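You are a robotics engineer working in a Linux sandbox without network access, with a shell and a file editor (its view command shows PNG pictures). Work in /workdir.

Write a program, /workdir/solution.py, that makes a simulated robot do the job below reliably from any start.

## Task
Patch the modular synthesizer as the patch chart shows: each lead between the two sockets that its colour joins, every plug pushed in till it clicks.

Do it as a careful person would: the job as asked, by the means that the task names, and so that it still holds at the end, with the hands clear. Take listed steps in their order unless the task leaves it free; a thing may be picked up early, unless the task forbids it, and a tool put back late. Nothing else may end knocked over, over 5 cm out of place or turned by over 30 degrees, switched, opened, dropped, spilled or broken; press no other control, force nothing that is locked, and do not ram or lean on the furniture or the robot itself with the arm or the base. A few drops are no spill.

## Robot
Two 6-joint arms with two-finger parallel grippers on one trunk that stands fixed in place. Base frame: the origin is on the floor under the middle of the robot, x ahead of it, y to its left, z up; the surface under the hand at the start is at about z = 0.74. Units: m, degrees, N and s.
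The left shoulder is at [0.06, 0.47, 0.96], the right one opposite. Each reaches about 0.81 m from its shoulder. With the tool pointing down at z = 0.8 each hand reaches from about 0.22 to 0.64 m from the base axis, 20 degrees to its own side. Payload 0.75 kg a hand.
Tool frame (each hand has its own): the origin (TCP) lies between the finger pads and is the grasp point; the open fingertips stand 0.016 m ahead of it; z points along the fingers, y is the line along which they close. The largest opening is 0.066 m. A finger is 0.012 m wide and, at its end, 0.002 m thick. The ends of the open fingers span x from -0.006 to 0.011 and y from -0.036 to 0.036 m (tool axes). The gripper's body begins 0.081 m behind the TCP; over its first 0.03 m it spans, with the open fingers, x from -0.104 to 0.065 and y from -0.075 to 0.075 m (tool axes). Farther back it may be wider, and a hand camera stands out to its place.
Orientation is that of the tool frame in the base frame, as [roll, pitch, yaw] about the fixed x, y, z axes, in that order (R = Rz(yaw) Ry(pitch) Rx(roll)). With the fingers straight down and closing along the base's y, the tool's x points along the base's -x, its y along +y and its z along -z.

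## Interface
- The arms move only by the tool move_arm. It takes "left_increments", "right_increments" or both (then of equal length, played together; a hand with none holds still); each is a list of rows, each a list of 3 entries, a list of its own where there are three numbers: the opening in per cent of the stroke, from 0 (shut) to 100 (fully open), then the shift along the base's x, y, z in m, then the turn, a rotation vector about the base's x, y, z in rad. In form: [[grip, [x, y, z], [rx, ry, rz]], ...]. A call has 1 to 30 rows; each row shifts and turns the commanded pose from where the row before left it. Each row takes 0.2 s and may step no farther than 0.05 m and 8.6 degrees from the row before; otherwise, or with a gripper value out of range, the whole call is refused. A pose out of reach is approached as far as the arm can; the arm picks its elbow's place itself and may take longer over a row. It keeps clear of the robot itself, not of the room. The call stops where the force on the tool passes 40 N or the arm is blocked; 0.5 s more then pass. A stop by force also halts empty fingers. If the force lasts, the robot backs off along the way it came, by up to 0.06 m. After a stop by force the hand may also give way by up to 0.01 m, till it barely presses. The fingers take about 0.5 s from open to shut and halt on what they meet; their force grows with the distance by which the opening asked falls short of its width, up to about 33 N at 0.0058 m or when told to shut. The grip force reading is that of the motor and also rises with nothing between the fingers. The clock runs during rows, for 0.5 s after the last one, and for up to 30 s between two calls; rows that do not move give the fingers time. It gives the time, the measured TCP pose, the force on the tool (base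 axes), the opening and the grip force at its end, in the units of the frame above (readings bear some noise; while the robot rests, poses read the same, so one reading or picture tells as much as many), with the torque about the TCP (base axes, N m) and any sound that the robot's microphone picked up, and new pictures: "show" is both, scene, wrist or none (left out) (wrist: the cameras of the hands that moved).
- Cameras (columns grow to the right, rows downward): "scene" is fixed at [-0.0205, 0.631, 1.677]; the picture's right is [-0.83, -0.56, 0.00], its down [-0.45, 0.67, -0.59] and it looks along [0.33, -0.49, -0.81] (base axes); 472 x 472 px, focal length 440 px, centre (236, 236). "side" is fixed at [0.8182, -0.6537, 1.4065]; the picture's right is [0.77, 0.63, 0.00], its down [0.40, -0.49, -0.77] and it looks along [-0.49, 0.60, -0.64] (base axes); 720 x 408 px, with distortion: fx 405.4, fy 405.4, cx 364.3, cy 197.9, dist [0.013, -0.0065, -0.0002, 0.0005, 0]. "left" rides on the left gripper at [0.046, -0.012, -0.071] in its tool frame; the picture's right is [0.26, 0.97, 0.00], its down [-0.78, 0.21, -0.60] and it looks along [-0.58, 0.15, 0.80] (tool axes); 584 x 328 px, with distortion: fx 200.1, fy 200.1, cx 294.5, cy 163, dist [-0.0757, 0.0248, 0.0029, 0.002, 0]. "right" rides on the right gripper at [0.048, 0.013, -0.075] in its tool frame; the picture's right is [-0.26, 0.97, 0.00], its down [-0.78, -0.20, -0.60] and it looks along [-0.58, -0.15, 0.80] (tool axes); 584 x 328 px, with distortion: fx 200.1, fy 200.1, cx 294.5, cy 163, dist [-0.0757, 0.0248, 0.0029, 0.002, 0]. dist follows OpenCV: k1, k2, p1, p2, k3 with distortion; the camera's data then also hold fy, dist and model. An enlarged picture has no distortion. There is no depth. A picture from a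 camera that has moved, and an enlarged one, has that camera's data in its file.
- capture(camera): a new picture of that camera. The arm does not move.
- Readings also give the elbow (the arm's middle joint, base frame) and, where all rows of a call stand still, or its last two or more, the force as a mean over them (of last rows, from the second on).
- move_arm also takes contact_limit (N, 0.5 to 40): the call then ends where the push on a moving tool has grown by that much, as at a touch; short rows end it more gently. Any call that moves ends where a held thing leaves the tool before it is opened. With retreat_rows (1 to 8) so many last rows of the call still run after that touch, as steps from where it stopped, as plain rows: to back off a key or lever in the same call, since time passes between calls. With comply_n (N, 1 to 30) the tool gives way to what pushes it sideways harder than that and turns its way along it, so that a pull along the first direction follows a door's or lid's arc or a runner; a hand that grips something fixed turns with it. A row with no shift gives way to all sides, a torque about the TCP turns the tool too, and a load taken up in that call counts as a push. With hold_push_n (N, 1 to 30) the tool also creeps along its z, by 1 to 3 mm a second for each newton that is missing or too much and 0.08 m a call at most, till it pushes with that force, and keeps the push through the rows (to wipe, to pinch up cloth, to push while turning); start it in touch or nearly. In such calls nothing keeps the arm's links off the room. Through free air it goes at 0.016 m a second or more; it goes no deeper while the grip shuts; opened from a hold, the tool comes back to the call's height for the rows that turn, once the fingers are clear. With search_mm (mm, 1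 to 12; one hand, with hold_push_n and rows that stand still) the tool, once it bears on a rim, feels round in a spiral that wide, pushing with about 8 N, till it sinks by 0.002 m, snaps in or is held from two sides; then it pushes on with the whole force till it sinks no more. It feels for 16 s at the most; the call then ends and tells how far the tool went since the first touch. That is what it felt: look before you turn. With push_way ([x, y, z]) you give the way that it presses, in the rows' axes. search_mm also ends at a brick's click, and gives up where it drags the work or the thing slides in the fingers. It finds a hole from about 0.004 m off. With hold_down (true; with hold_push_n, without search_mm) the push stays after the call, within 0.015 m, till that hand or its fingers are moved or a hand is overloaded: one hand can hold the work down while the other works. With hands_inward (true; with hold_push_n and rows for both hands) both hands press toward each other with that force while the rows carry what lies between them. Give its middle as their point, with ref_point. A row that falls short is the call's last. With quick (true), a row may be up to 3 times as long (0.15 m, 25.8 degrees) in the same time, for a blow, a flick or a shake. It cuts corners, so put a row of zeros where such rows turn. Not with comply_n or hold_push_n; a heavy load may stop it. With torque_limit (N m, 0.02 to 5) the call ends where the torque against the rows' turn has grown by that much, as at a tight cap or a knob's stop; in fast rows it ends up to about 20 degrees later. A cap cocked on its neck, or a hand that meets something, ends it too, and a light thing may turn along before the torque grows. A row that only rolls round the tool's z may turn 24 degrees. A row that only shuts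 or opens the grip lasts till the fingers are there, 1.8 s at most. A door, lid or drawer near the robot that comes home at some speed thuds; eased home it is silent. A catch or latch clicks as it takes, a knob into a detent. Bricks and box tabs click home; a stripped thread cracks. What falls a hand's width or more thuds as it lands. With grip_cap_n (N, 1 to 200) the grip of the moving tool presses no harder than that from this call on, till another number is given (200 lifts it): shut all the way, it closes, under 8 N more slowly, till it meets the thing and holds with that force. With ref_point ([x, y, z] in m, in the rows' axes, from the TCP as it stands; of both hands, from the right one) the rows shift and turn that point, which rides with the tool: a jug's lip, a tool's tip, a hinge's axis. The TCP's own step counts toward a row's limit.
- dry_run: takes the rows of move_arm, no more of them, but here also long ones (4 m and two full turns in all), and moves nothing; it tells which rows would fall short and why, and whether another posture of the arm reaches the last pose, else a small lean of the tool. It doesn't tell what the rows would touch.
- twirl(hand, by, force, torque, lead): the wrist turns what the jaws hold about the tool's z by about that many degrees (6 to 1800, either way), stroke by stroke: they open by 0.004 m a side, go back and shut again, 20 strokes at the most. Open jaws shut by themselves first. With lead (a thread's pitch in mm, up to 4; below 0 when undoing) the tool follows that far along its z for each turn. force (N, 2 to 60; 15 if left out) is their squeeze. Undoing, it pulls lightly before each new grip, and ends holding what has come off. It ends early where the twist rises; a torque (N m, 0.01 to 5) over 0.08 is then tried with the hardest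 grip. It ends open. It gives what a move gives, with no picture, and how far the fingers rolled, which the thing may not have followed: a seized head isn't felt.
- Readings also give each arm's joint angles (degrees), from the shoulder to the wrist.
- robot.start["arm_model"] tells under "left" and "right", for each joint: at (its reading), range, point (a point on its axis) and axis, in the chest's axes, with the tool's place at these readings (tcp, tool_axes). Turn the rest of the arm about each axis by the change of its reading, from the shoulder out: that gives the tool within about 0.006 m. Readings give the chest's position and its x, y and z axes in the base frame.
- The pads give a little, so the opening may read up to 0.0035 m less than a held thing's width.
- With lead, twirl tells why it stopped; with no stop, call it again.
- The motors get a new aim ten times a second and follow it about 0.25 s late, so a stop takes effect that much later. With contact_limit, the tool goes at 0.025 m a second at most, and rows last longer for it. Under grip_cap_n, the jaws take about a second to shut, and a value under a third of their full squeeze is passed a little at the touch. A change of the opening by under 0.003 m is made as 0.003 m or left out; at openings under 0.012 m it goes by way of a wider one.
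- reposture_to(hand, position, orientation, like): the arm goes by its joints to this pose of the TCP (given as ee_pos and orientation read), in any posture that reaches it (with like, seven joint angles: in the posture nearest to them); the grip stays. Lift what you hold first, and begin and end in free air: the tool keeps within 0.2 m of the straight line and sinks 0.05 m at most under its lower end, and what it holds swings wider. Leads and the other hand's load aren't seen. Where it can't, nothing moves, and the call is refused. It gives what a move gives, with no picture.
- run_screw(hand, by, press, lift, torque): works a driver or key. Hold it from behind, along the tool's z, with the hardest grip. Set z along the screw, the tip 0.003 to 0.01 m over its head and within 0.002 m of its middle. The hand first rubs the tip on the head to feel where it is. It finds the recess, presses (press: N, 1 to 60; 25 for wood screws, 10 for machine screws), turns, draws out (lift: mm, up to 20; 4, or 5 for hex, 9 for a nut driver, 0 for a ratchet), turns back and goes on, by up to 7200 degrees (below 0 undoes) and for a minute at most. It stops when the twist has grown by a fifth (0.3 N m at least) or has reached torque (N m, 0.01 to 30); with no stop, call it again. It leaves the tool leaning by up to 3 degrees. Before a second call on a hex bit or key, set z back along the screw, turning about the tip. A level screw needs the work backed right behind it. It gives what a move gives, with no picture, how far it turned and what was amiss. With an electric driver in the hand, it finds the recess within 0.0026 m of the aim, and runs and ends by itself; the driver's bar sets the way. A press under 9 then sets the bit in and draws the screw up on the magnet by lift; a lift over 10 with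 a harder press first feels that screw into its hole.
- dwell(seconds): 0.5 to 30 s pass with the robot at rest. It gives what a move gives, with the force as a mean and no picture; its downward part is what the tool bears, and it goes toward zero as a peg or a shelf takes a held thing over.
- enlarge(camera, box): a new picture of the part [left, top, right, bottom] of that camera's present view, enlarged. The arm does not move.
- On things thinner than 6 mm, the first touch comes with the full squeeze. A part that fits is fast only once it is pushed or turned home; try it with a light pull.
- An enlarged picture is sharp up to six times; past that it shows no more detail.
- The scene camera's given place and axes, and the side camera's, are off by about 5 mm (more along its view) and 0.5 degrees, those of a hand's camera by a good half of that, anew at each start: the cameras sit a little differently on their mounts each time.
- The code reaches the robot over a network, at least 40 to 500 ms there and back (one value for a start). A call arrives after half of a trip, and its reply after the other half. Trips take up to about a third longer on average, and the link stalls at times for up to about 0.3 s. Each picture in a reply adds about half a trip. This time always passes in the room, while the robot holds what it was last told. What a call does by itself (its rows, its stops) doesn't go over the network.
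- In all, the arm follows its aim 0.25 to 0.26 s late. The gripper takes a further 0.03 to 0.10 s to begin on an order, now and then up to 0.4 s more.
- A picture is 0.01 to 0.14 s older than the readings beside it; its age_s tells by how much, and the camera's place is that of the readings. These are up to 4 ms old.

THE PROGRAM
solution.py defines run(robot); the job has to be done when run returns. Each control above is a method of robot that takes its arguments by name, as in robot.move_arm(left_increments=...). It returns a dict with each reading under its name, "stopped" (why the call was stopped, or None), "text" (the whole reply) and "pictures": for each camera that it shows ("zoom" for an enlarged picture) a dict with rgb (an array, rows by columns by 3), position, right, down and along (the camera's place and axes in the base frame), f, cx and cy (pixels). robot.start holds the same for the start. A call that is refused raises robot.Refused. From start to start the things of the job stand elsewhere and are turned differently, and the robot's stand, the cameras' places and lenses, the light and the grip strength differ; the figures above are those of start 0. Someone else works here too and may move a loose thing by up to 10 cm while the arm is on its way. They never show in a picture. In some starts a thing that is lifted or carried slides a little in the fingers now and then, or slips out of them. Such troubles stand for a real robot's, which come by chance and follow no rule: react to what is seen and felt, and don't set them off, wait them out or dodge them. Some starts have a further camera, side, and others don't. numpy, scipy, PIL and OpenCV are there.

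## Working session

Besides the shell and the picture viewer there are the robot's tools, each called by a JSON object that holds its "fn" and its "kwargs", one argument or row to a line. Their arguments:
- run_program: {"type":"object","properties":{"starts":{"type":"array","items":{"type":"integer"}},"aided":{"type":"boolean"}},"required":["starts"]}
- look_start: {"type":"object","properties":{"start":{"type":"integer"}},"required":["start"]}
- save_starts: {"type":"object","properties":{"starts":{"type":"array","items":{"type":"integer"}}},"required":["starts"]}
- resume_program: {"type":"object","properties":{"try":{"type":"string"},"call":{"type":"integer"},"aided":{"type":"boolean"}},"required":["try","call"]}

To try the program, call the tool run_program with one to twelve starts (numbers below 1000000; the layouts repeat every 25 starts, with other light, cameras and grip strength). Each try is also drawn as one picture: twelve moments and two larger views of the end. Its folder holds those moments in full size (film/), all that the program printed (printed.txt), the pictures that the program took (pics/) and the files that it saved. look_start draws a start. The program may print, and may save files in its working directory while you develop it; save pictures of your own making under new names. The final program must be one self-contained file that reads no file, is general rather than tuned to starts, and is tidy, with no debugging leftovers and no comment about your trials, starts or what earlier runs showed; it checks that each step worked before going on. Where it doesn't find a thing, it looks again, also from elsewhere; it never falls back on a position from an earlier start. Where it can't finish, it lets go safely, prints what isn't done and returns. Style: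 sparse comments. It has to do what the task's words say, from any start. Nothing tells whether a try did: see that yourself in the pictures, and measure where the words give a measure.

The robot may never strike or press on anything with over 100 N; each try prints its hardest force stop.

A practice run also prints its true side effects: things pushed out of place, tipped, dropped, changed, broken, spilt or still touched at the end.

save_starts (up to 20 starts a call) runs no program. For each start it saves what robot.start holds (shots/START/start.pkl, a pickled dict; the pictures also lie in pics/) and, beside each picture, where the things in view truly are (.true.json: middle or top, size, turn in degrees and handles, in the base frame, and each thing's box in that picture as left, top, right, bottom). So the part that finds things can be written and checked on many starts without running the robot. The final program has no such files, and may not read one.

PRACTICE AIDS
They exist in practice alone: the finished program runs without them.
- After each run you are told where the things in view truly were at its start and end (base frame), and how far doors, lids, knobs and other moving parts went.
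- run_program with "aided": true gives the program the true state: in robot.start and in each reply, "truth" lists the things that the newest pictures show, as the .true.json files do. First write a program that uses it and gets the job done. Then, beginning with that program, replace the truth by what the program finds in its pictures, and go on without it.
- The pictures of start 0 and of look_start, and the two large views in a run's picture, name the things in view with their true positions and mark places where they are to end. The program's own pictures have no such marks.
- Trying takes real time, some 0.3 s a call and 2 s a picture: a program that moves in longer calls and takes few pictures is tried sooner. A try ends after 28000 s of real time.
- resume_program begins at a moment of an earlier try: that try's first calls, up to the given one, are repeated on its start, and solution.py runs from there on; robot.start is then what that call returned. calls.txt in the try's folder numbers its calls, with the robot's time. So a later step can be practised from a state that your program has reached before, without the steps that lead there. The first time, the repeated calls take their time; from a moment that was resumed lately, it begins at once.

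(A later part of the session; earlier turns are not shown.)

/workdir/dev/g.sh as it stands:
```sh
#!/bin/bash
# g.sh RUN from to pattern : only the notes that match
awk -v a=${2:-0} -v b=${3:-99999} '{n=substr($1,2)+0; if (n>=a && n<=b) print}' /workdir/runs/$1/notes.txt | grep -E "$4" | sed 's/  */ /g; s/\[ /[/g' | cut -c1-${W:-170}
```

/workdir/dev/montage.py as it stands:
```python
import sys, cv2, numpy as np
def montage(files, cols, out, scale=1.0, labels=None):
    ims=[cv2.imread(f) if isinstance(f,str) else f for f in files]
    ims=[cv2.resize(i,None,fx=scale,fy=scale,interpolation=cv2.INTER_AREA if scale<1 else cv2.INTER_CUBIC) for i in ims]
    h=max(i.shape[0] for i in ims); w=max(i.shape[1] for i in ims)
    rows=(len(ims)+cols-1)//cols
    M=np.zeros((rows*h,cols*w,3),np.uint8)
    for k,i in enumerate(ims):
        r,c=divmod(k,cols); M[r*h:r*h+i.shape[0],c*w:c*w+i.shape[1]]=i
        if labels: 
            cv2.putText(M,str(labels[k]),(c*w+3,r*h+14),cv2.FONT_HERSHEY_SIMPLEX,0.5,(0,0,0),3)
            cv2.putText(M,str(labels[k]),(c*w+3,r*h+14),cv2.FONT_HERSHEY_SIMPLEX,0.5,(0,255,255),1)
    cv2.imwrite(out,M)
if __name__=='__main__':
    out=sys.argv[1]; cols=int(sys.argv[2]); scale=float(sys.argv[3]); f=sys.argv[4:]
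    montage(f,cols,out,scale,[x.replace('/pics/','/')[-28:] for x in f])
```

```bash
cd /workdir/dev; for s in 6 31 206 81 7 32 207; do echo "== $s"; W=120 ./g.sh 035_start$s 0 999 "LED|TROUBLE|face 0"; done; for s in 81 32; do echo "== $s"; W=150 ./g.sh 035_start$s 0 999 "PULL" | awk '/plug/' | cut -c1-130; done
```

```text
== 6
[37 124s] LED [475.93 -246.05 844.98] [0.5 2.6 0.7] {'plug0': [620, -121, 748], 'plug1': [475, -218, 870]}
[39 129s] LED [323.88 -245.3 859.81] [6.1 2. -6.7] {'plug0': [612, -112, 748], 'plug1': [322, -219, 887]}
[41 134s] LED [223.24 -125.45 876.76] [2.7 0.7 -3.4] {'plug0': [615, -108, 748]}
[43 140s] LED [241.22 32.28 894.01] [-2.8 -4.7 3. ] {'plug0': [619, -102, 748], 'case': [482, 107, 771, -84.0, 0]}
[45 144s] LED [348.41 -23.38 958.82] [0. -0.5 -4.6] {'plug0': [616, -107, 748]}
[102 223s] face 0.24 13.13 1.8661354
== 31
[36 122s] LED [479.49 -249.44 845.82] [0.8 2. 1.3] {'plug0': [613, -114, 748], 'plug1': [476, -220, 870]}
[38 127s] LED [326.17 -245.92 859.28] [5.8 0.8 -6. ] {'plug0': [612, -109, 748], 'plug1': [322, -220, 886]}
[40 132s] LED [224.7 -126.48 877.23] [3.2 1.4 -5.1] {'plug0': [615, -106, 748]}
[42 138s] LED [242.93 31.13 894.16] [-2.9 -3.9 3. ] {'plug0': [620, -98, 748], 'case': [482, 107, 771, -84.0, 0]}
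[44 143s] LED [349.49 -24.22 958.25] [-0.5 0. -4.2] {'plug0': [619, -99, 748]}
[101 220s] face 0.24 12.02 1.9851179
== 206
[36 116s] LED [479.1 -249.83 843.63] [1.1 2.1 1.4] {'plug0': [613, -115, 748], 'plug1': [477, -222, 872]}
[38 120s] LED [324.95 -245.21 857.39] [4.5 1. -5.9] {'plug0': [613, -110, 748], 'plug1': [321, -220, 886]}
[40 124s] LED [223.87 -126.53 875.7 ] [3.7 1.7 -5.8] {'plug0': [615, -107, 748]}
[42 131s] LED [240.33 30.72 894.69] [-2. -4.4 2.6] {'plug0': [620, -99, 748], 'case': [482, 107, 771, -84.0, 0]}
[44 135s] LED [350.39 -22.95 956.47] [-0.8 0.3 -4.8] {'plug0': [620, -100, 748]}
== 81
[38 114s] LED [477.69 -247.98 843.12] [7.3 2.6 -5.9] {'plug0': [612, -115, 748], 'plug1': [476, -217, 867]}
[40 118s] LED [325.39 -245.01 861.03] [5.9 2.2 -7.3] {'plug0': [611, -109, 748], 'plug1': [322, -218, 888]}
[42 122s] LED [224.68 -128.29 874.05] [4.1 1.5 -5.8] {'plug0': [614, -105, 748]}
[44 129s] LED [242.76 31.75 894.5 ] [-3.1 -3.9 2.8] {'plug0': [588, -81, 752], 'case': [482, 107, 771, -84.0, 0]}
[46 133s] LED [350.68 -22.99 959.02] [-1.5 -0.9 -4. ] {'plug0': [582, -94, 748]}
[99 190s] face 0.24 153.51 1.6689998
== 7
[37 111s] LED [538.66 -434.11 843.81] [2.8 -0.3 1.5] {'plug0': [709, -248, 748], 'plug1': [538, -413, 876]}
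[39 114s] LED [458.11 -416.23 854.95] [5.5 -1.8 -6.3] {'plug0': [710, -247, 748], 'plug1': [458, -396, 887]}
[41 116s] LED [394.74 -369.86 875.04] [2.8 -1.4 -5.3] {'plug0': [713, -241, 748]}
[43 119s] LED [352.27 -302.12 891.39] [4.4 -1.6 -4.5] {'plug0': [715, -235, 748]}
[45 122s] LED [417.31 -266.86 959.95] [-0.8 -0.2 -5.5] {'plug0': [713, -238, 748]}
[102 182s] face 0.24 32.55 1.6606208
== 32
[38 119s] LED [532.23 -416.55 840.54] [3.7 5.9 -1.2] {'plug0': [720, -256, 748], 'plug1': [534, -409, 872]}
[40 121s] LED [456.06 -408.77 853.77] [8.4 3.6 -8.8] {'plug0': [701, -213, 748], 'plug1': [458, -403, 886]}
[42 124s] LED [394.45 -369.23 872.81] [12.1 3.1 -10.9] {'plug0': [690, -189, 748]}
[44 127s] LED [361.81 -307.71 886.91] [14.3 1. -13.1] {'plug0': [683, -177, 748]}
[46 130s] LED [420.35 -273.02 953.07] [6. -1.3 -14.6] {'plug0': [683, -177, 748]}
[114 199s] face 0.24 64.98 1.6967908
== 207
[35 110s] LED [534.66 -419.05 841.04] [2.5 5.5 -0.2] {'plug0': [721, -257, 748], 'plug1': [535, -405, 872]}
[37 113s] LED [457. -407.49 853.28] [8.8 3.8 -9.8] {'plug0': [702, -217, 748], 'plug1': [457, -399, 885]}
[39 116s] LED [395.35 -371.62 872.4 ] [11.4 2.5 -10. ] {'plug0': [689, -189, 748]}
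[41 118s] LED [362.82 -309.02 888.81] [12.4 0.6 -11.2] {'plug0': [681, -175, 748]}
[43 122s] LED [420.8 -276.29 955.72] [5.4 -0.5 -14.1] {'plug0': [681, -176, 748]}
[112 194s] face 0.24 62.51 1.6081136
== 81
[56 142s] PULL [356.13 -7.51 1028.08] [4.5 1.7 -7. ] 34 {'plug0': [581, -83, 752]}
[60 145s] PULL [357.37 -4. 1049.57] [1.3 -0.3 -7.4] 31 {'plug0': [554, -89, 752]}
[64 148s] PULL [360.93 -1.69 1073.54] [3.1 0.7 -8.7] 28 {'plug0': [527, -94, 752]}
[68 152s] PULL [364.24 -0.16 1092.57] [2.1 -0.4 -12.5] 25 {'plug0': [499, -102, 752]}
[72 155s] PULL [368.79 3.4 1108.68] [2.7 1.1 -16.2] 22 {'plug0': [468, -110, 752]}
[76 158s] PULL [373.49 7.25 1116.73] [-1. -2.4 -25.7] 20 {'plug0': [451, -112, 750]}
[80 161s] PULL [375.23 11.8 1138.35] [0.2 -3.4 -25.7] 20 {'plug0': [445, -102, 748]}
[84 164s] PULL [373.63 10.89 1192.99] [2.2 -1.1 -11.5] 19 {'plug0': [438, -72, 747]}
[88 167s] PULL [379.39 13.41 1201.52] [2.9 -2.6 -18.5] 16 {'plug0': [438, -72, 747]}
[92 171s] PULL [363.72 9.46 1270.19] [2.3 1.1 -2.7] 15 {'plug0': [244, -53, 817]}
== 32
[62 144s] PULL [451.81 -254.34 1041.96] [5.1 -1. -16.7] 35 {'plug0': [601, -136, 751]}
[66 148s] PULL [454.66 -253.01 1058.47] [5.4 -0.7 -20.3] 33 {'plug0': [595, -152, 752]}
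[70 151s] PULL [458.9 -250.28 1073.41] [3.6 -0.8 -23.8] 32 {'plug0': [572, -170, 752]}
[74 154s] PULL [464.37 -247.82 1086.61] [-1.5 0.8 -25. ] 32 {'plug0': [544, -191, 751]}
[78 157s] PULL [471.85 -246.43 1103.45] [-0.4 -0.6 -24.7] 32 {'plug0': [532, -196, 747]}
[82 160s] PULL [477.28 -246.21 1120.58] [-1.1 -1.1 -22. ] 32 {'plug0': [517, -191, 748]}
[86 163s] PULL [481.55 -245.49 1138.72] [-2.6 0.2 -22.7] 32 {'plug0': [494, -174, 747]}
[90 166s] PULL [485.3 -245.25 1155. ] [-3.9 0.2 -23.3] 32 {'plug0': [475, -174, 747]}
[94 169s] PULL [487.73 -245.12 1177.01] [-1.2 -0.6 -19.4] 32 {'plug0': [444, -184, 747]}
[98 172s] PULL [487.94 -242.83 1189.08] [1.6 -0.4 -25.3] 31 {'plug0': [443, -186, 749]}
[102 175s] PULL [489.16 -242.66 1207.9 ] [-0.7 0.1 -25. ] 31 {'plug0': [443, -186, 758]}
[106 178s] PULL [488.73 -242.37 1224.92] [0.8 0.6 -23.9] 31 {'plug0': [477, -228, 769]}
```

```bash
cd /workdir/dev; python3 - <<'E'
from montage import montage
import glob
a=sorted(glob.glob('/workdir/runs/035_start81/snap*')); b=sorted(glob.glob('/workdir/runs/035_start32/snap*'))
print(len(a),len(b))
f=[a[i] for i in (1,2,3,4,5,7,9,11,12,13,14,len(a)-1)]+[b[i] for i in (1,2,4,5,8,12,15,len(b)-1)]
montage(f,4,'/workdir/view/m1.png',0.68,[x[-24:] for x in f])
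E
```

```text
17 19
```

View /workdir/view/m1.png

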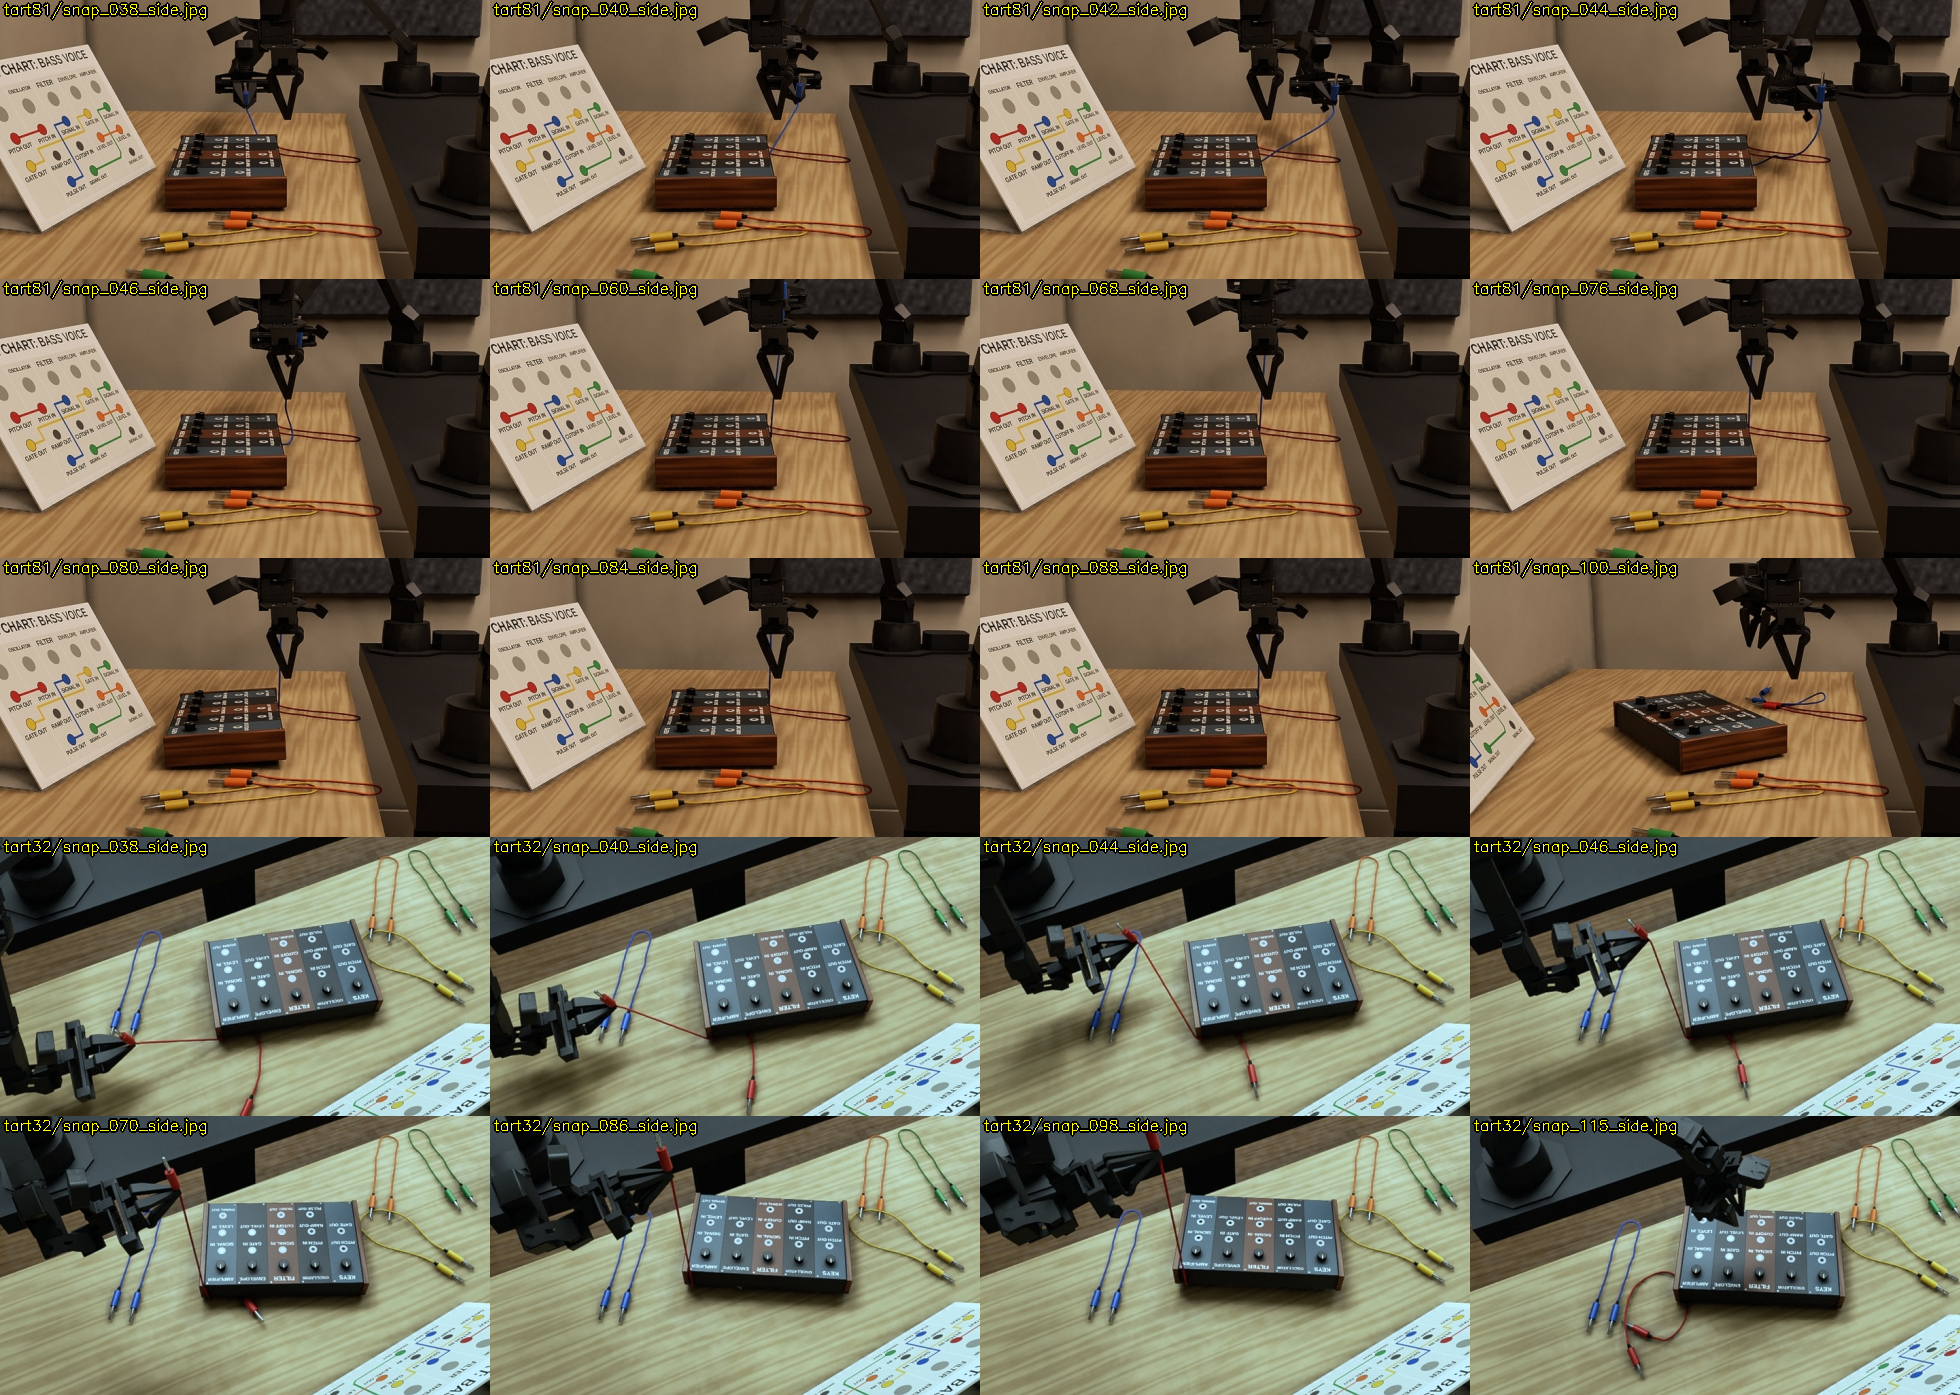

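```bash
cd /workdir; ls; ls dev src; wc -l src/*
```

```text
dev
pics
runs
shots
solution.py
src
src_tmp
src_v1
src_v10
src_v2
src_v3
src_v4
src_v5
src_v6
src_v7
src_v8
src_v9
start0
view
dev:
an1.py
an2.py
an3.py
an4.py
an5.py
barrel_px.pkl
barrel_px2.pkl
bg_px.pkl
both.py
build.py
c1.py
c2.py
c3.py
c4.py
c5.py
c6.py
c7.py
c8.py
cal_004_start11.pkl
cal_004_start2.pkl
cam.py
close.pkl
closelib.py
core0.py
draw.py
e.py
e1.py
e10.py
e2.py
e3.py
e4.py
e5.py
e6.py
e7.py
e8.py
e9.py
ed1.py
edit.py
ev.py
f1.py
fake.py
fp.py
g.sh
gd.py
h6.py
h7.py
h8.py
h9.py
hand.pkl
handlib.py
harness.py
ho1.py
k1.py
k2.py
k3.py
k4.py
k5.py
k6.py
kin.py
lay.py
layouts.pkl
lib.py
line.pkl
linelib.py
lv.py
lw.py
lw2.py
m1.py
m2.py
map25.py
miss.npy
mkhand.py
mkhand2.py
montage.py
multi.py
n.sh
p1.py
panel.py
pics.py
pv.py
q1.py
q2.py
r1.py
r2.py
r3.py
r4.py
r5.py
r6.py
reg.pkl
resume.py
rp.py
s1.py
sn.py
st.pkl
t1.py
t2.py
t3.py
t4.py
t5.py
t6.py
t7.py
t8.py
tc.py
th.pkl
th.py
th2.py
tl.pkl
tl.py
tr.py
truths.py
tt.py
u1.py
u2.py
unused.py
white.pkl
wrap.py
x10.py
x11.py
x12.py
x13.py
x14.py
x15.py
x15b.py
x16.py
x2.py
x3.py
x4.py
x5.py
x6.py
x7.py
x8.py
x9.py

src:
a_base.py
b_arm.py
c_panel.py
d_plug.py
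e_rig.py
f_find.py
g_hand.py
h_job.py
   199 src/a_base.py
   129 src/b_arm.py
   237 src/c_panel.py
   208 src/d_plug.py
   327 src/e_rig.py
   124 src/f_find.py
   363 src/g_hand.py
   449 src/h_job.py
  2036 total
```

```bash
cd /workdir; cat src/g_hand.py
```

```text
# ---------------------------------------------------------------- handling plugs

PAD = 0.0037
# Places along a plug where the fingers close on it.
PIN_GRIP, BARREL_GRIP, REAR_GRIP, BOOT_GRIP = 0.034, -0.004, -0.009, -0.029
# Ways to pick a plug up: the place along it and the fingers' opening.
BY_PIN, BY_BARREL, BY_BOOT = ([(PIN_GRIP, 0.022), (PIN_GRIP, 0.014)], [(REAR_GRIP, 0.027), (REAR_GRIP, 0.022)],
                              [(BOOT_GRIP, 0.027), (BOOT_GRIP, 0.02)])
# Ever wider searches for a held plug: their spread, their handicap, and the score that ends the searching.
SLIPS = [(np.full(5, 1.5), 0, np.inf), (np.full(5, 3.0), 0.1, 1.45), ([2.5, 2, 2.5, 2, 4.3], 0.15, np.inf)]
SURE_IN_HAND, WORST_PICK, MOST_PULL = 0.9, 6.5, 36


def grasp(angle, along, depth):
    """A plug's pose in the tool's frame, from its angle to the fingers, where on it they close and its depth."""
    return pose(vec(PAD, 0, depth)) @ ry(angle) @ pose(vec(0, 0, -along))


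def grip_place(hold):
    return dot([PAD, 0, 0.008] - place(hold), axis(hold))


def grip_angle(hold):
    return np.arctan2(hold[0, 2], hold[2, 2])


def squared(hold):
    """A hold as the shut fingers make it: midway between them and parallel to them."""
    return pose(place(hold) * [1, 0, 1]) @ ry(grip_angle(hold))


def by_pin(hold):
    return grip_place(hold) > BARREL_END


def from_behind(hold):
    return 8 * DEG < grip_angle(hold) < 52 * DEG and grip_place(hold) < 0.008 and norm(np.cross(
        [PAD, 0, 0.006] - place(hold), axis(hold))) < 0.007


def fits(opening, hold):
    """Whether the fingers' opening is that of this grip."""
    if grip_place(hold) < -BARREL_END:
        return 0.0015 < opening < 0.009
    return 0.0024 < opening < 0.0065 if by_pin(hold) else 0.0115 < opening < 0.0155


def nearest_roll(plug, hold, tool):
    """The pose nearest to the tool's that holds the plug so."""
    tools = plug @ rz(np.linspace(-np.pi, np.pi, 1441)) @ inv(hold)
    return tools[norm(between(tool, tools)[:, 3:]).argmin()]


def posed(x):
    """A plug's pose from its place, heading and slope."""
    return pose(x[..., :3]) @ rz(x[..., 3]) @ ry(np.pi / 2 + x[..., 4])


def dangling(tool, hold):
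    """Soft cost of a hand's attitude: from behind, the cable has to hang away from the camera."""
    if from_behind(hold):
        return 5 * axis(tool, 1)[..., 2] ** 2 + 3 * over(-axis(tool, 0)[..., 2])
    return 2 * over(axis(tool)[..., 2] + 0.3)


class Handler(Finder):
    def ready_place(self, arm):
        """Where this arm passes a plug on: high enough for the cable to hang clear of the sockets."""
        return apply(self.panel, [[-0.1, 0.1 * arm.sign, 0.21]])[0]

    def stretch(self, arm, plugs):
        """How far poses of an arm's plug would overdraw its lead."""
        tether = self.other_end(arm)
        return 0 if tether is None else over(norm(boot(plugs) - tether) - LEASH)

    def clutter(self, view, plug):
        """Places around a plug where a cable or another plug lies."""
        points = place(plug) + vec(*np.mgrid[-0.06:0.06:0.0014, -0.06:0.06:0.0014], -0.004).reshape(-1, 3)
        points = points[rod_distance(points, *ends(plug)) < 0.022]
        points = points[sample(coloured(view), view.project(points)) > 0.5]
        return points[~hidden(view, points, plug, 0.002)]

    def plan_pick(self, arm, plug, grips, clutter=np.zeros((0, 3))):
        against = self.standing(self.other(arm))

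        def tools(x):
            return plug @ rz(x[..., 0]) @ inv(grasp(x[..., 1], x[..., 3], x[..., 2]))

        def cost(x, along, opening):
            tool = tools(x)
            q, before = arm.solve(tool), arm.solve(tool @ pose(-0.045 * Z))
            gap = self.clearance(self.body(arm, q, opening), against)
            local = abs(apply(inv(tool), clutter) - [PAD, 0, 0])
            caught = ((local[..., 0] < 0.008) & (local[..., 1] < opening / 2 + 0.004)).sum(-1)
            return (arm.awkward(q) + 30 * arm.strain(before) + 2000 * over(-gap) + 8 * axis(tool, 1)[..., 2] ** 2
                    + 0.5 * (x[..., 1] + 80 * DEG) ** 2 + 300 * over(x[..., 2] - 0.012) + 30 * abs(x[..., 2] - 0.004)
                    + 0.1 * ((x[..., 3] - along) / 0.004) ** 4 + np.minimum(0.06 * caught, 1.5 + 0.01 * caught))

        options = []
        for (along, opening), penalty in zip(grips, (0, 0.3, 1.5, 1.8)):
            if not options or min(options)[0] > penalty + 0.3:
                best, value = minimise(lambda x: cost(x, along, opening), [0, -75 * DEG, 0.009, along],
                                       [np.pi, 50 * DEG, 0.005, 0.004], size=200, first=1000)
                options.append((value + penalty, opening, best))
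        value, opening, best = min(options)
        note('   pick plan', arm.side, best[:2] / DEG, best[2:] * 1000, opening, value, len(clutter), arm.solve(tools(best)) / DEG) #dev
        return value, tools(best), opening

    def pick(self, arm, plug, grips):
        value, tool, opening = self.plan_pick(arm, plug, grips)
        for _ in range(3):
            if value > WORST_PICK:
                raise Failed('the %s plug cannot be reached' % self.colour)
            arm.grip = 0.045
            self.travel(arm, arm.solve(tool @ pose(-0.045 * Z)))
            view = self.zoom(arm, ends(plug), 0.025)
            plug, score = self.locate(view, self.colour, place(plug))
            if score < 0.7:
                raise Failed('the %s plug is not where it was' % self.colour)
            plug = self.raised(view, plug)
            value, tool, opening = self.plan_pick(arm, plug, grips, self.clutter(view, plug))
            note('close', place(plug) * 1000, self.table * 1000, axis(plug), score, 'plan', value, opening * 1000) #dev
            miss = between(arm.tool, tool @ pose(-0.045 * Z))
            if value < WORST_PICK and norm(miss[:3]) < 0.035 and norm(miss[3:]) < 25 * DEG:
                break
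        else:
            raise Failed('no steady view of the %s plug' % self.colour)
        arm.grip = opening
        self.glide(arm, tool @ pose(-0.016 * Z))
        self.settle(arm, tool @ pose(-0.014 * Z), 0.0035)
        self.glide(arm, tool @ pose(0.001 * Z), 0.04)
        if arm.wrench[2] > 14:
            note('LEANS', arm.wrench[:3]) #dev
            self.relax(arm)
        self.take(arm, plug)
        others = [hint for hint in self.hints[self.colour] if norm(hint - place(plug)) > 0.02]
        self.hints[self.colour] = others or [place(plug)]
        self.glide(arm, pose(0.05 * Z) @ arm.tool)

    def take(self, arm, plug):
        hold = inv(arm.tool) @ plug
        self.set_grip(arm, 0)
        note('gripped', arm.side, arm.opening * 1000, place(hold) * 1000) #dev
        if not fits(arm.opening, hold):
            self.let_go(arm)
            raise Failed('the %s hand missed the plug' % arm.side)
        arm.hold = squared(hold)

    def let_go(self, arm):
        arm.hold = None
        self.set_grip(arm, 0.026)
        self.glide(arm, arm.tool @ pose(-0.05 * Z))

    def inspect(self, arm, also=np.zeros((0, 3))):
        """Measures where the plug lies in the fingers."""
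        arm.unsure = True
        if not fits(arm.opening, arm.hold):
            raise Failed('the %s hand has lost its grip on the plug' % arm.side)
        model = slipped(arm.tool @ squared(arm.hold), grip_place(arm.hold))
        points = np.vstack([ends(arm.tool @ arm.hold), apply(arm.tool, [[-0.02, 0, 0.01], [0.02, 0, 0.01]]), also])
        for margin in (0.018, 0.04):
            view, best = self.zoom(arm, points, margin), -np.inf
            for spread, handicap, enough in SLIPS:
                plug, score = fit_plug(view, self.colour, model, spread, True)
                if score - handicap > best:
                    best, hold = score - handicap, inv(arm.tool) @ plug
                if best > enough:
                    break
            note('in hand', arm.side, place(hold) * 1000, float(grip_angle(hold) / DEG), 'along', grip_place(hold) * 1000, 'score', best, arm.opening * 1000) #dev
            if best > SURE_IN_HAND and fits(arm.opening, hold):
                arm.hold, arm.unsure = hold, False
                return view
        raise Failed('the plug was not seen in the %s hand' % arm.side)

    def plan_carry(self, arm, home, slope=0.0, more=lambda plugs, body: 0):
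        """Joint angles that bring the held plug's boot near a place; more adds to the cost of a pose."""
        against = self.standing(self.other(arm))

        def joints(x):
            return arm.solve(posed(x) @ rz(x[..., 5]) @ inv(arm.hold))

        def cost(x):
            q = joints(x)
            body = self.body(arm, q, hold=arm.hold)
            return (arm.awkward(q) + 200 * over(0.04 - self.clearance(body, against))
                    + 40 * over(0.02 - self.headroom(body)) + dangling(arm.forward(q), arm.hold) + 0.2 * x[..., 3] ** 2
                    + (x[..., 4] - slope) ** 2 + 60 * norm((boot(posed(x)) - home) * [1, 1, 2]) ** 2
                    + 60 * self.stretch(arm, posed(x)) + more(posed(x), body))

        best = minimise(cost, np.r_[home, 0, slope, 0], [0.08, 0.1, 0.06, 1.5, 0.6, np.pi], size=150, first=800)[0]
        note('carry', arm.side, home * 1000, (boot(posed(best)) - home) * 1000, best[3:] / DEG, cost(best[None])[0], joints(best) / DEG) #dev
        return joints(best)

    def clear_place(self, arm, view):
        """Bare table beside the synthesizer, within a lead's reach of where its plugs are passed on."""
        points = vec(*np.mgrid[0.33:0.6:0.003, -0.7:0.7:0.003], self.table + 0.004)
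        others = np.max([colour_map(view, colour) for colour in COLOURS if colour != self.colour], 0)
        litter = blur(sample(others, view.project(points)) + 0.02 * ~view.shows(points), 9)
        way = (points - self.ready_place(arm))[..., :2]
        cost = (30 * litter + 100 * (norm(way) - 0.3) ** 2 + 30 * (points[..., 0] - 0.43) ** 2
                + 10 * (arm.sign * way[..., 1] < 0)
                + 40 * over(0.12 - np.minimum(self.case_distance(points), self.chart_distance(points))))
        note('clear place', points.reshape(-1, 3)[cost.argmin()] * 1000, cost.min(), litter.ravel()[cost.argmin()] * 30) #dev
        return points.reshape(-1, 3)[cost.argmin()]

    def lay_out(self, arm, view):
        """Lowers the loose plug of a hanging lead onto a clear place."""
        self.hints[self.colour] = [self.clear_place(arm, view)]
        self.travel(arm, self.plan_carry(arm, self.hints[self.colour][0] + (HANGING - 0.01) * Z, -60 * DEG))

    def hoist(self, arm):
        """Lifts the whole lead off the table, out from under other things."""
        plug = arm.tool @ arm.hold
        middle = boot(plug) - 0.12 * axis(plug)
        top = np.r_[max(middle[0], 0.38), middle[1], self.table + HANGING + 0.04]
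        self.travel(arm, self.plan_carry(arm, top, -70 * DEG), 0.09)
        snap(self, place(arm.tool) - 0.3 * Z, 0.45) #dev
        self.inspect(arm)

    def hooking_foot(self, plugs):
        """The synthesizer's foot that the cables of these plugs run to, in the panel's frame; None if there is none."""
        gaps = np.min([rod_distance(apply(self.panel, FEET), boot(plug), boot(plug) - 0.22 * axis(plug))
                       for plug in plugs], 0)
        note('feet', gaps * 1000) #dev
        return FEET[gaps.argmin()] if gaps.min() < 0.035 else None

    def plan_pull(self, arm, foot):
        """Joint angles for a sweep round a foot, and for a pull upward from a face of the case beyond it."""
        turns = np.sign(foot[1]) * np.linspace(75, 145 if foot[0] > 0 else 215, 4) * DEG
        sweep = apply(self.panel, foot + vec(0.2 * np.cos(turns), 0.2 * np.sin(turns), np.linspace(0.1, 0.15, 4)))
        edge = apply(self.panel, [foot * ([0, 1.25, 1] if foot[0] > 0 else [1.45, 0.5, 1])])[0]
        against, outward = self.standing(self.other(arm)), unit((edge - arm.shoulder) * [1, 1, 0])
        low, high = edge + 0.22 * Z - 0.035 * outward, edge + 0.6 * Z + 0.01 * outward

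        def joints(x, count):
            before, after = np.r_[3:-1:-1, np.zeros(count)] / 3, np.r_[np.zeros(4), np.linspace(0, 1, count)]
            heading, slope = np.moveaxis(x.reshape(-1, 2, 3) @ np.array([before, 1 + 0 * after, after]), 1, 0)
            return arm.solve(pose(np.vstack([sweep, np.linspace(low, high, count)])) @ rz(heading) @ ry(slope)
                             @ pose(-BOOT_END * Z) @ inv(arm.hold))

        def cost(x):
            q = joints(x, 6)
            gap = self.clearance(self.body(arm, q[:, :5], hold=arm.hold), against).min(-1)
            backward = over(np.diff(q[:, 4:, 1:3], axis=1) + 3 * DEG).sum((1, 2))
            tilts = x[:, 4] ** 2 + (x[:, 4] + x[:, 5]) ** 2 + 0.3 * (x[:, 4] + x[:, 3]) ** 2
            return (arm.awkward(q).mean(-1) + 200 * over(0.025 - gap) + 10 * backward + 2 * tilts
                    + 0.3 * (x[:, 0] ** 2 + x[:, 2] ** 2) + 2 * (over(65 * DEG - q[:, 4:, 2]) ** 2).sum(-1)
                    + 5 * over(abs(np.diff(q, axis=1)) - 0.6).sum((1, 2)))

        best, value = minimise(cost, np.zeros(6), [1, np.pi, 0.5, 0.6, 0.6, 0.6], size=150, first=1000)
        note('pull plan', edge * 1000, best / DEG, value, joints(best, 3)[0] / DEG) #dev
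        return np.split(joints(best, 44)[0], [4])

    def unhook(self, arm, foot, view):
        """Draws a lead out from round a foot: a slow pull raises the case there till the other plug passes under."""
        # The taut cable is first led past the corner, since the case would swivel if it were lifted there.
        sweep, path = self.plan_pull(arm, foot)
        for goal in (*sweep, path[0]):
            self.travel(arm, goal, 0.06)
            note('LED', place(arm.tool) * 1000, arm.wrench[:3], self.spy(1) if hasattr(self, 'spy') else '') #dev
        steps, arm.unsure = list(np.diff(path - sag(path), axis=0)), True
        while steps and norm(arm.wrench[:3]) < MOST_PULL and arm.joints[2] > 20 * DEG:
            if boot(arm.tool @ arm.hold)[2] > self.table + HANGING and norm(arm.wrench[:3]) < 15:
                self.lay_out(arm, view)
                return self.put_down(arm)
            # Under load the elbow lifts alone, since the shoulder's friction would set off a stop by force.
            step = steps.pop(0) if norm(arm.wrench[:3]) < 20 else np.array([0, 0, -1.2 * DEG, 0, 0, 0])
            self.drive(arm, arm.command + np.outer([0.5, 1], step))
            note('PULL', boot(arm.tool @ arm.hold) * 1000, arm.wrench[:3], len(steps), self.spy() if hasattr(self, 'spy') else '') #dev
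        self.relax(arm)
        raise Failed('the lead is caught under the synthesizer')

    def put_down(self, arm):
        """Lays the plug on the table, where a hand can get at its pin."""
        home = np.array([0.44, place(self.panel)[1] + 0.32 * arm.sign, self.table + BARREL_RADIUS])
        tether, against = self.other_end(arm), self.standing(self.other(arm))
        if tether is None and self.hints[self.colour]:
            tether = self.hints[self.colour][-1]
        others = [hint for colour in self.later() for hint in self.hints[colour]]

        def tools(x):
            return posed(x) @ rz(x[..., 5]) @ inv(arm.hold)

        def cost(x):
            q, plug = arm.solve(tools(x)), ends(posed(x))
            gap = self.clearance(self.body(arm, q, 0.026, arm.hold), against)
            out = arm.awkward(q) + 2000 * over(0.002 - gap)
            out += 100 * (x[..., 2] - self.table) + 10 * norm(x[..., :3] - home) ** 2
            out += 60 * (over([0.025, 0.08] - self.case_distance(plug)) + over([0.28, 0.33] - plug[..., 0])).max(-1)
            out += sum(20 * over(0.08 - norm(plug - hint).min(-1)) for hint in others)
            out += 0.15 * x[..., 3] ** 2 + 2 * axis(tools(x), 1)[..., 2] ** 2
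            return out if tether is None else out + 100 * over(norm(plug[..., 0, :] - tether) - LEASH)

        best = minimise(cost, np.r_[home + [0, -0.25 * arm.sign, 0.02], 0, 0.4, 0], [0.15, 0.42, 0.025, 2, 0.7, np.pi],
                        rounds=20, first=3000)[0]
        note('put down', arm.side, best[:3] * 1000, best[3:] / DEG, cost(best[None])[0]) #dev
        self.travel(arm, arm.solve(pose(0.1 * Z) @ tools(best)))
        self.glide(arm, tools(best), 0.06)
        self.hints[self.colour].append(best[:3])
        self.let_go(arm)

    def plan_handover(self, giver, hold):
        taker, home = self.other(giver), self.ready_place(giver)

        def joints(x):
            tools = (giver, posed(x) @ rz(x[..., 5]) @ inv(giver.hold)), (taker, posed(x) @ rz(x[..., 6]) @ inv(hold))
            return [arm.solve(tool @ pose(-back * Z)) for arm, tool in tools for back in (0, 0.045)]

        def cost(x):
            give, after, take, before = joints(x)
            a, b = self.body(giver, give, 0.022), self.body(taker, take, 0.032)
            eye = place(taker.forward(before) @ taker.mount)
            sight = np.linspace(eye, x[..., :3], 6, axis=-2)[..., :5, :], np.full(5, 0.008)
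            out = giver.awkward(give) + taker.awkward(take) + 30 * taker.strain(before) + 10 * giver.strain(after)
            out += 200 * (over(0.03 - self.clearance(a)) + over(0.03 - self.clearance(b)) + over(0.012 - apart(a, b)))
            out += 40 * (over(0.028 - np.minimum(apart(bulk(a), b), apart(a, bulk(b)))) + over(-apart(sight, a)))
            out += 40 * (over(0.02 - np.minimum(self.headroom(a), self.headroom(b))) + self.stretch(giver, posed(x)))
            out += dangling(giver.forward(give), giver.hold) + dangling(taker.forward(take), hold)
            out += 0.3 * x[..., 3] ** 2 + 2 * (x[..., 4] - 0.35) ** 2 + 30 * norm((x[..., :3] - home) * [1, 1, 2]) ** 2
            # So that the turn toward the socket leaves the cable on the giver's side.
            return out + from_behind(hold) * over(-taker.sign * take[..., 5])

        best, value = minimise(cost, np.r_[home, 0, 0.35, 0, np.pi],
                               [0.06, 0.08, 0.04, 1, 0.4, np.pi, 0.5 if from_behind(hold) else np.pi],
                               rounds=18, size=150, first=1000)
        note('handover plan', (best[:3] - home) * 1000, best[3:] / DEG, value, joints(best)[0] / DEG, joints(best)[2] / DEG) #dev
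        return value, joints(best)

    def hand_over(self, giver, hold):
        taker = self.other(giver)
        value, (give, _, take, before) = self.plan_handover(giver, hold)
        if value > 2.5:
            giver.unsure = True
            raise Failed('the plug cannot be passed on as the %s hand holds it' % giver.side)
        if apart(self.body(giver, give, hold=giver.hold), self.standing(taker)) < 0.03:
            self.park(taker)
        planned = giver.hold
        self.travel(giver, give)
        self.inspect(giver)
        if norm(ends(giver.hold) - ends(planned)).max() > 0.012:
            return
        taker.grip = 0.04
        self.travel(taker, before)
        plug = giver.tool @ giver.hold
        seen, score = fit_plug(self.zoom(taker, ends(plug), 0.02), self.colour, near(plug),
                               [0.005, 0.005, 0.005, 0.08, 0.08], True)
        note('taker sees', between(plug, seen)[:3] * 1000, between(plug, seen)[3:] / DEG, score) #dev
        if score > SURE_IN_HAND:
            plug = seen
        else:
            self.inspect(giver)
            plug = giver.tool @ giver.hold
        tool = nearest_roll(plug, hold, taker.forward(take))
        taker.grip = 0.03
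        self.glide(taker, tool @ pose(-0.025 * Z))
        self.glide(taker, tool, 0.05)
        self.settle(taker, tool, 0.0025)
        snap(self, place(plug) - 0.1 * Z, 0.35) #dev
        self.take(taker, plug)
        self.let_go(giver)
        self.inspect(taker)
```

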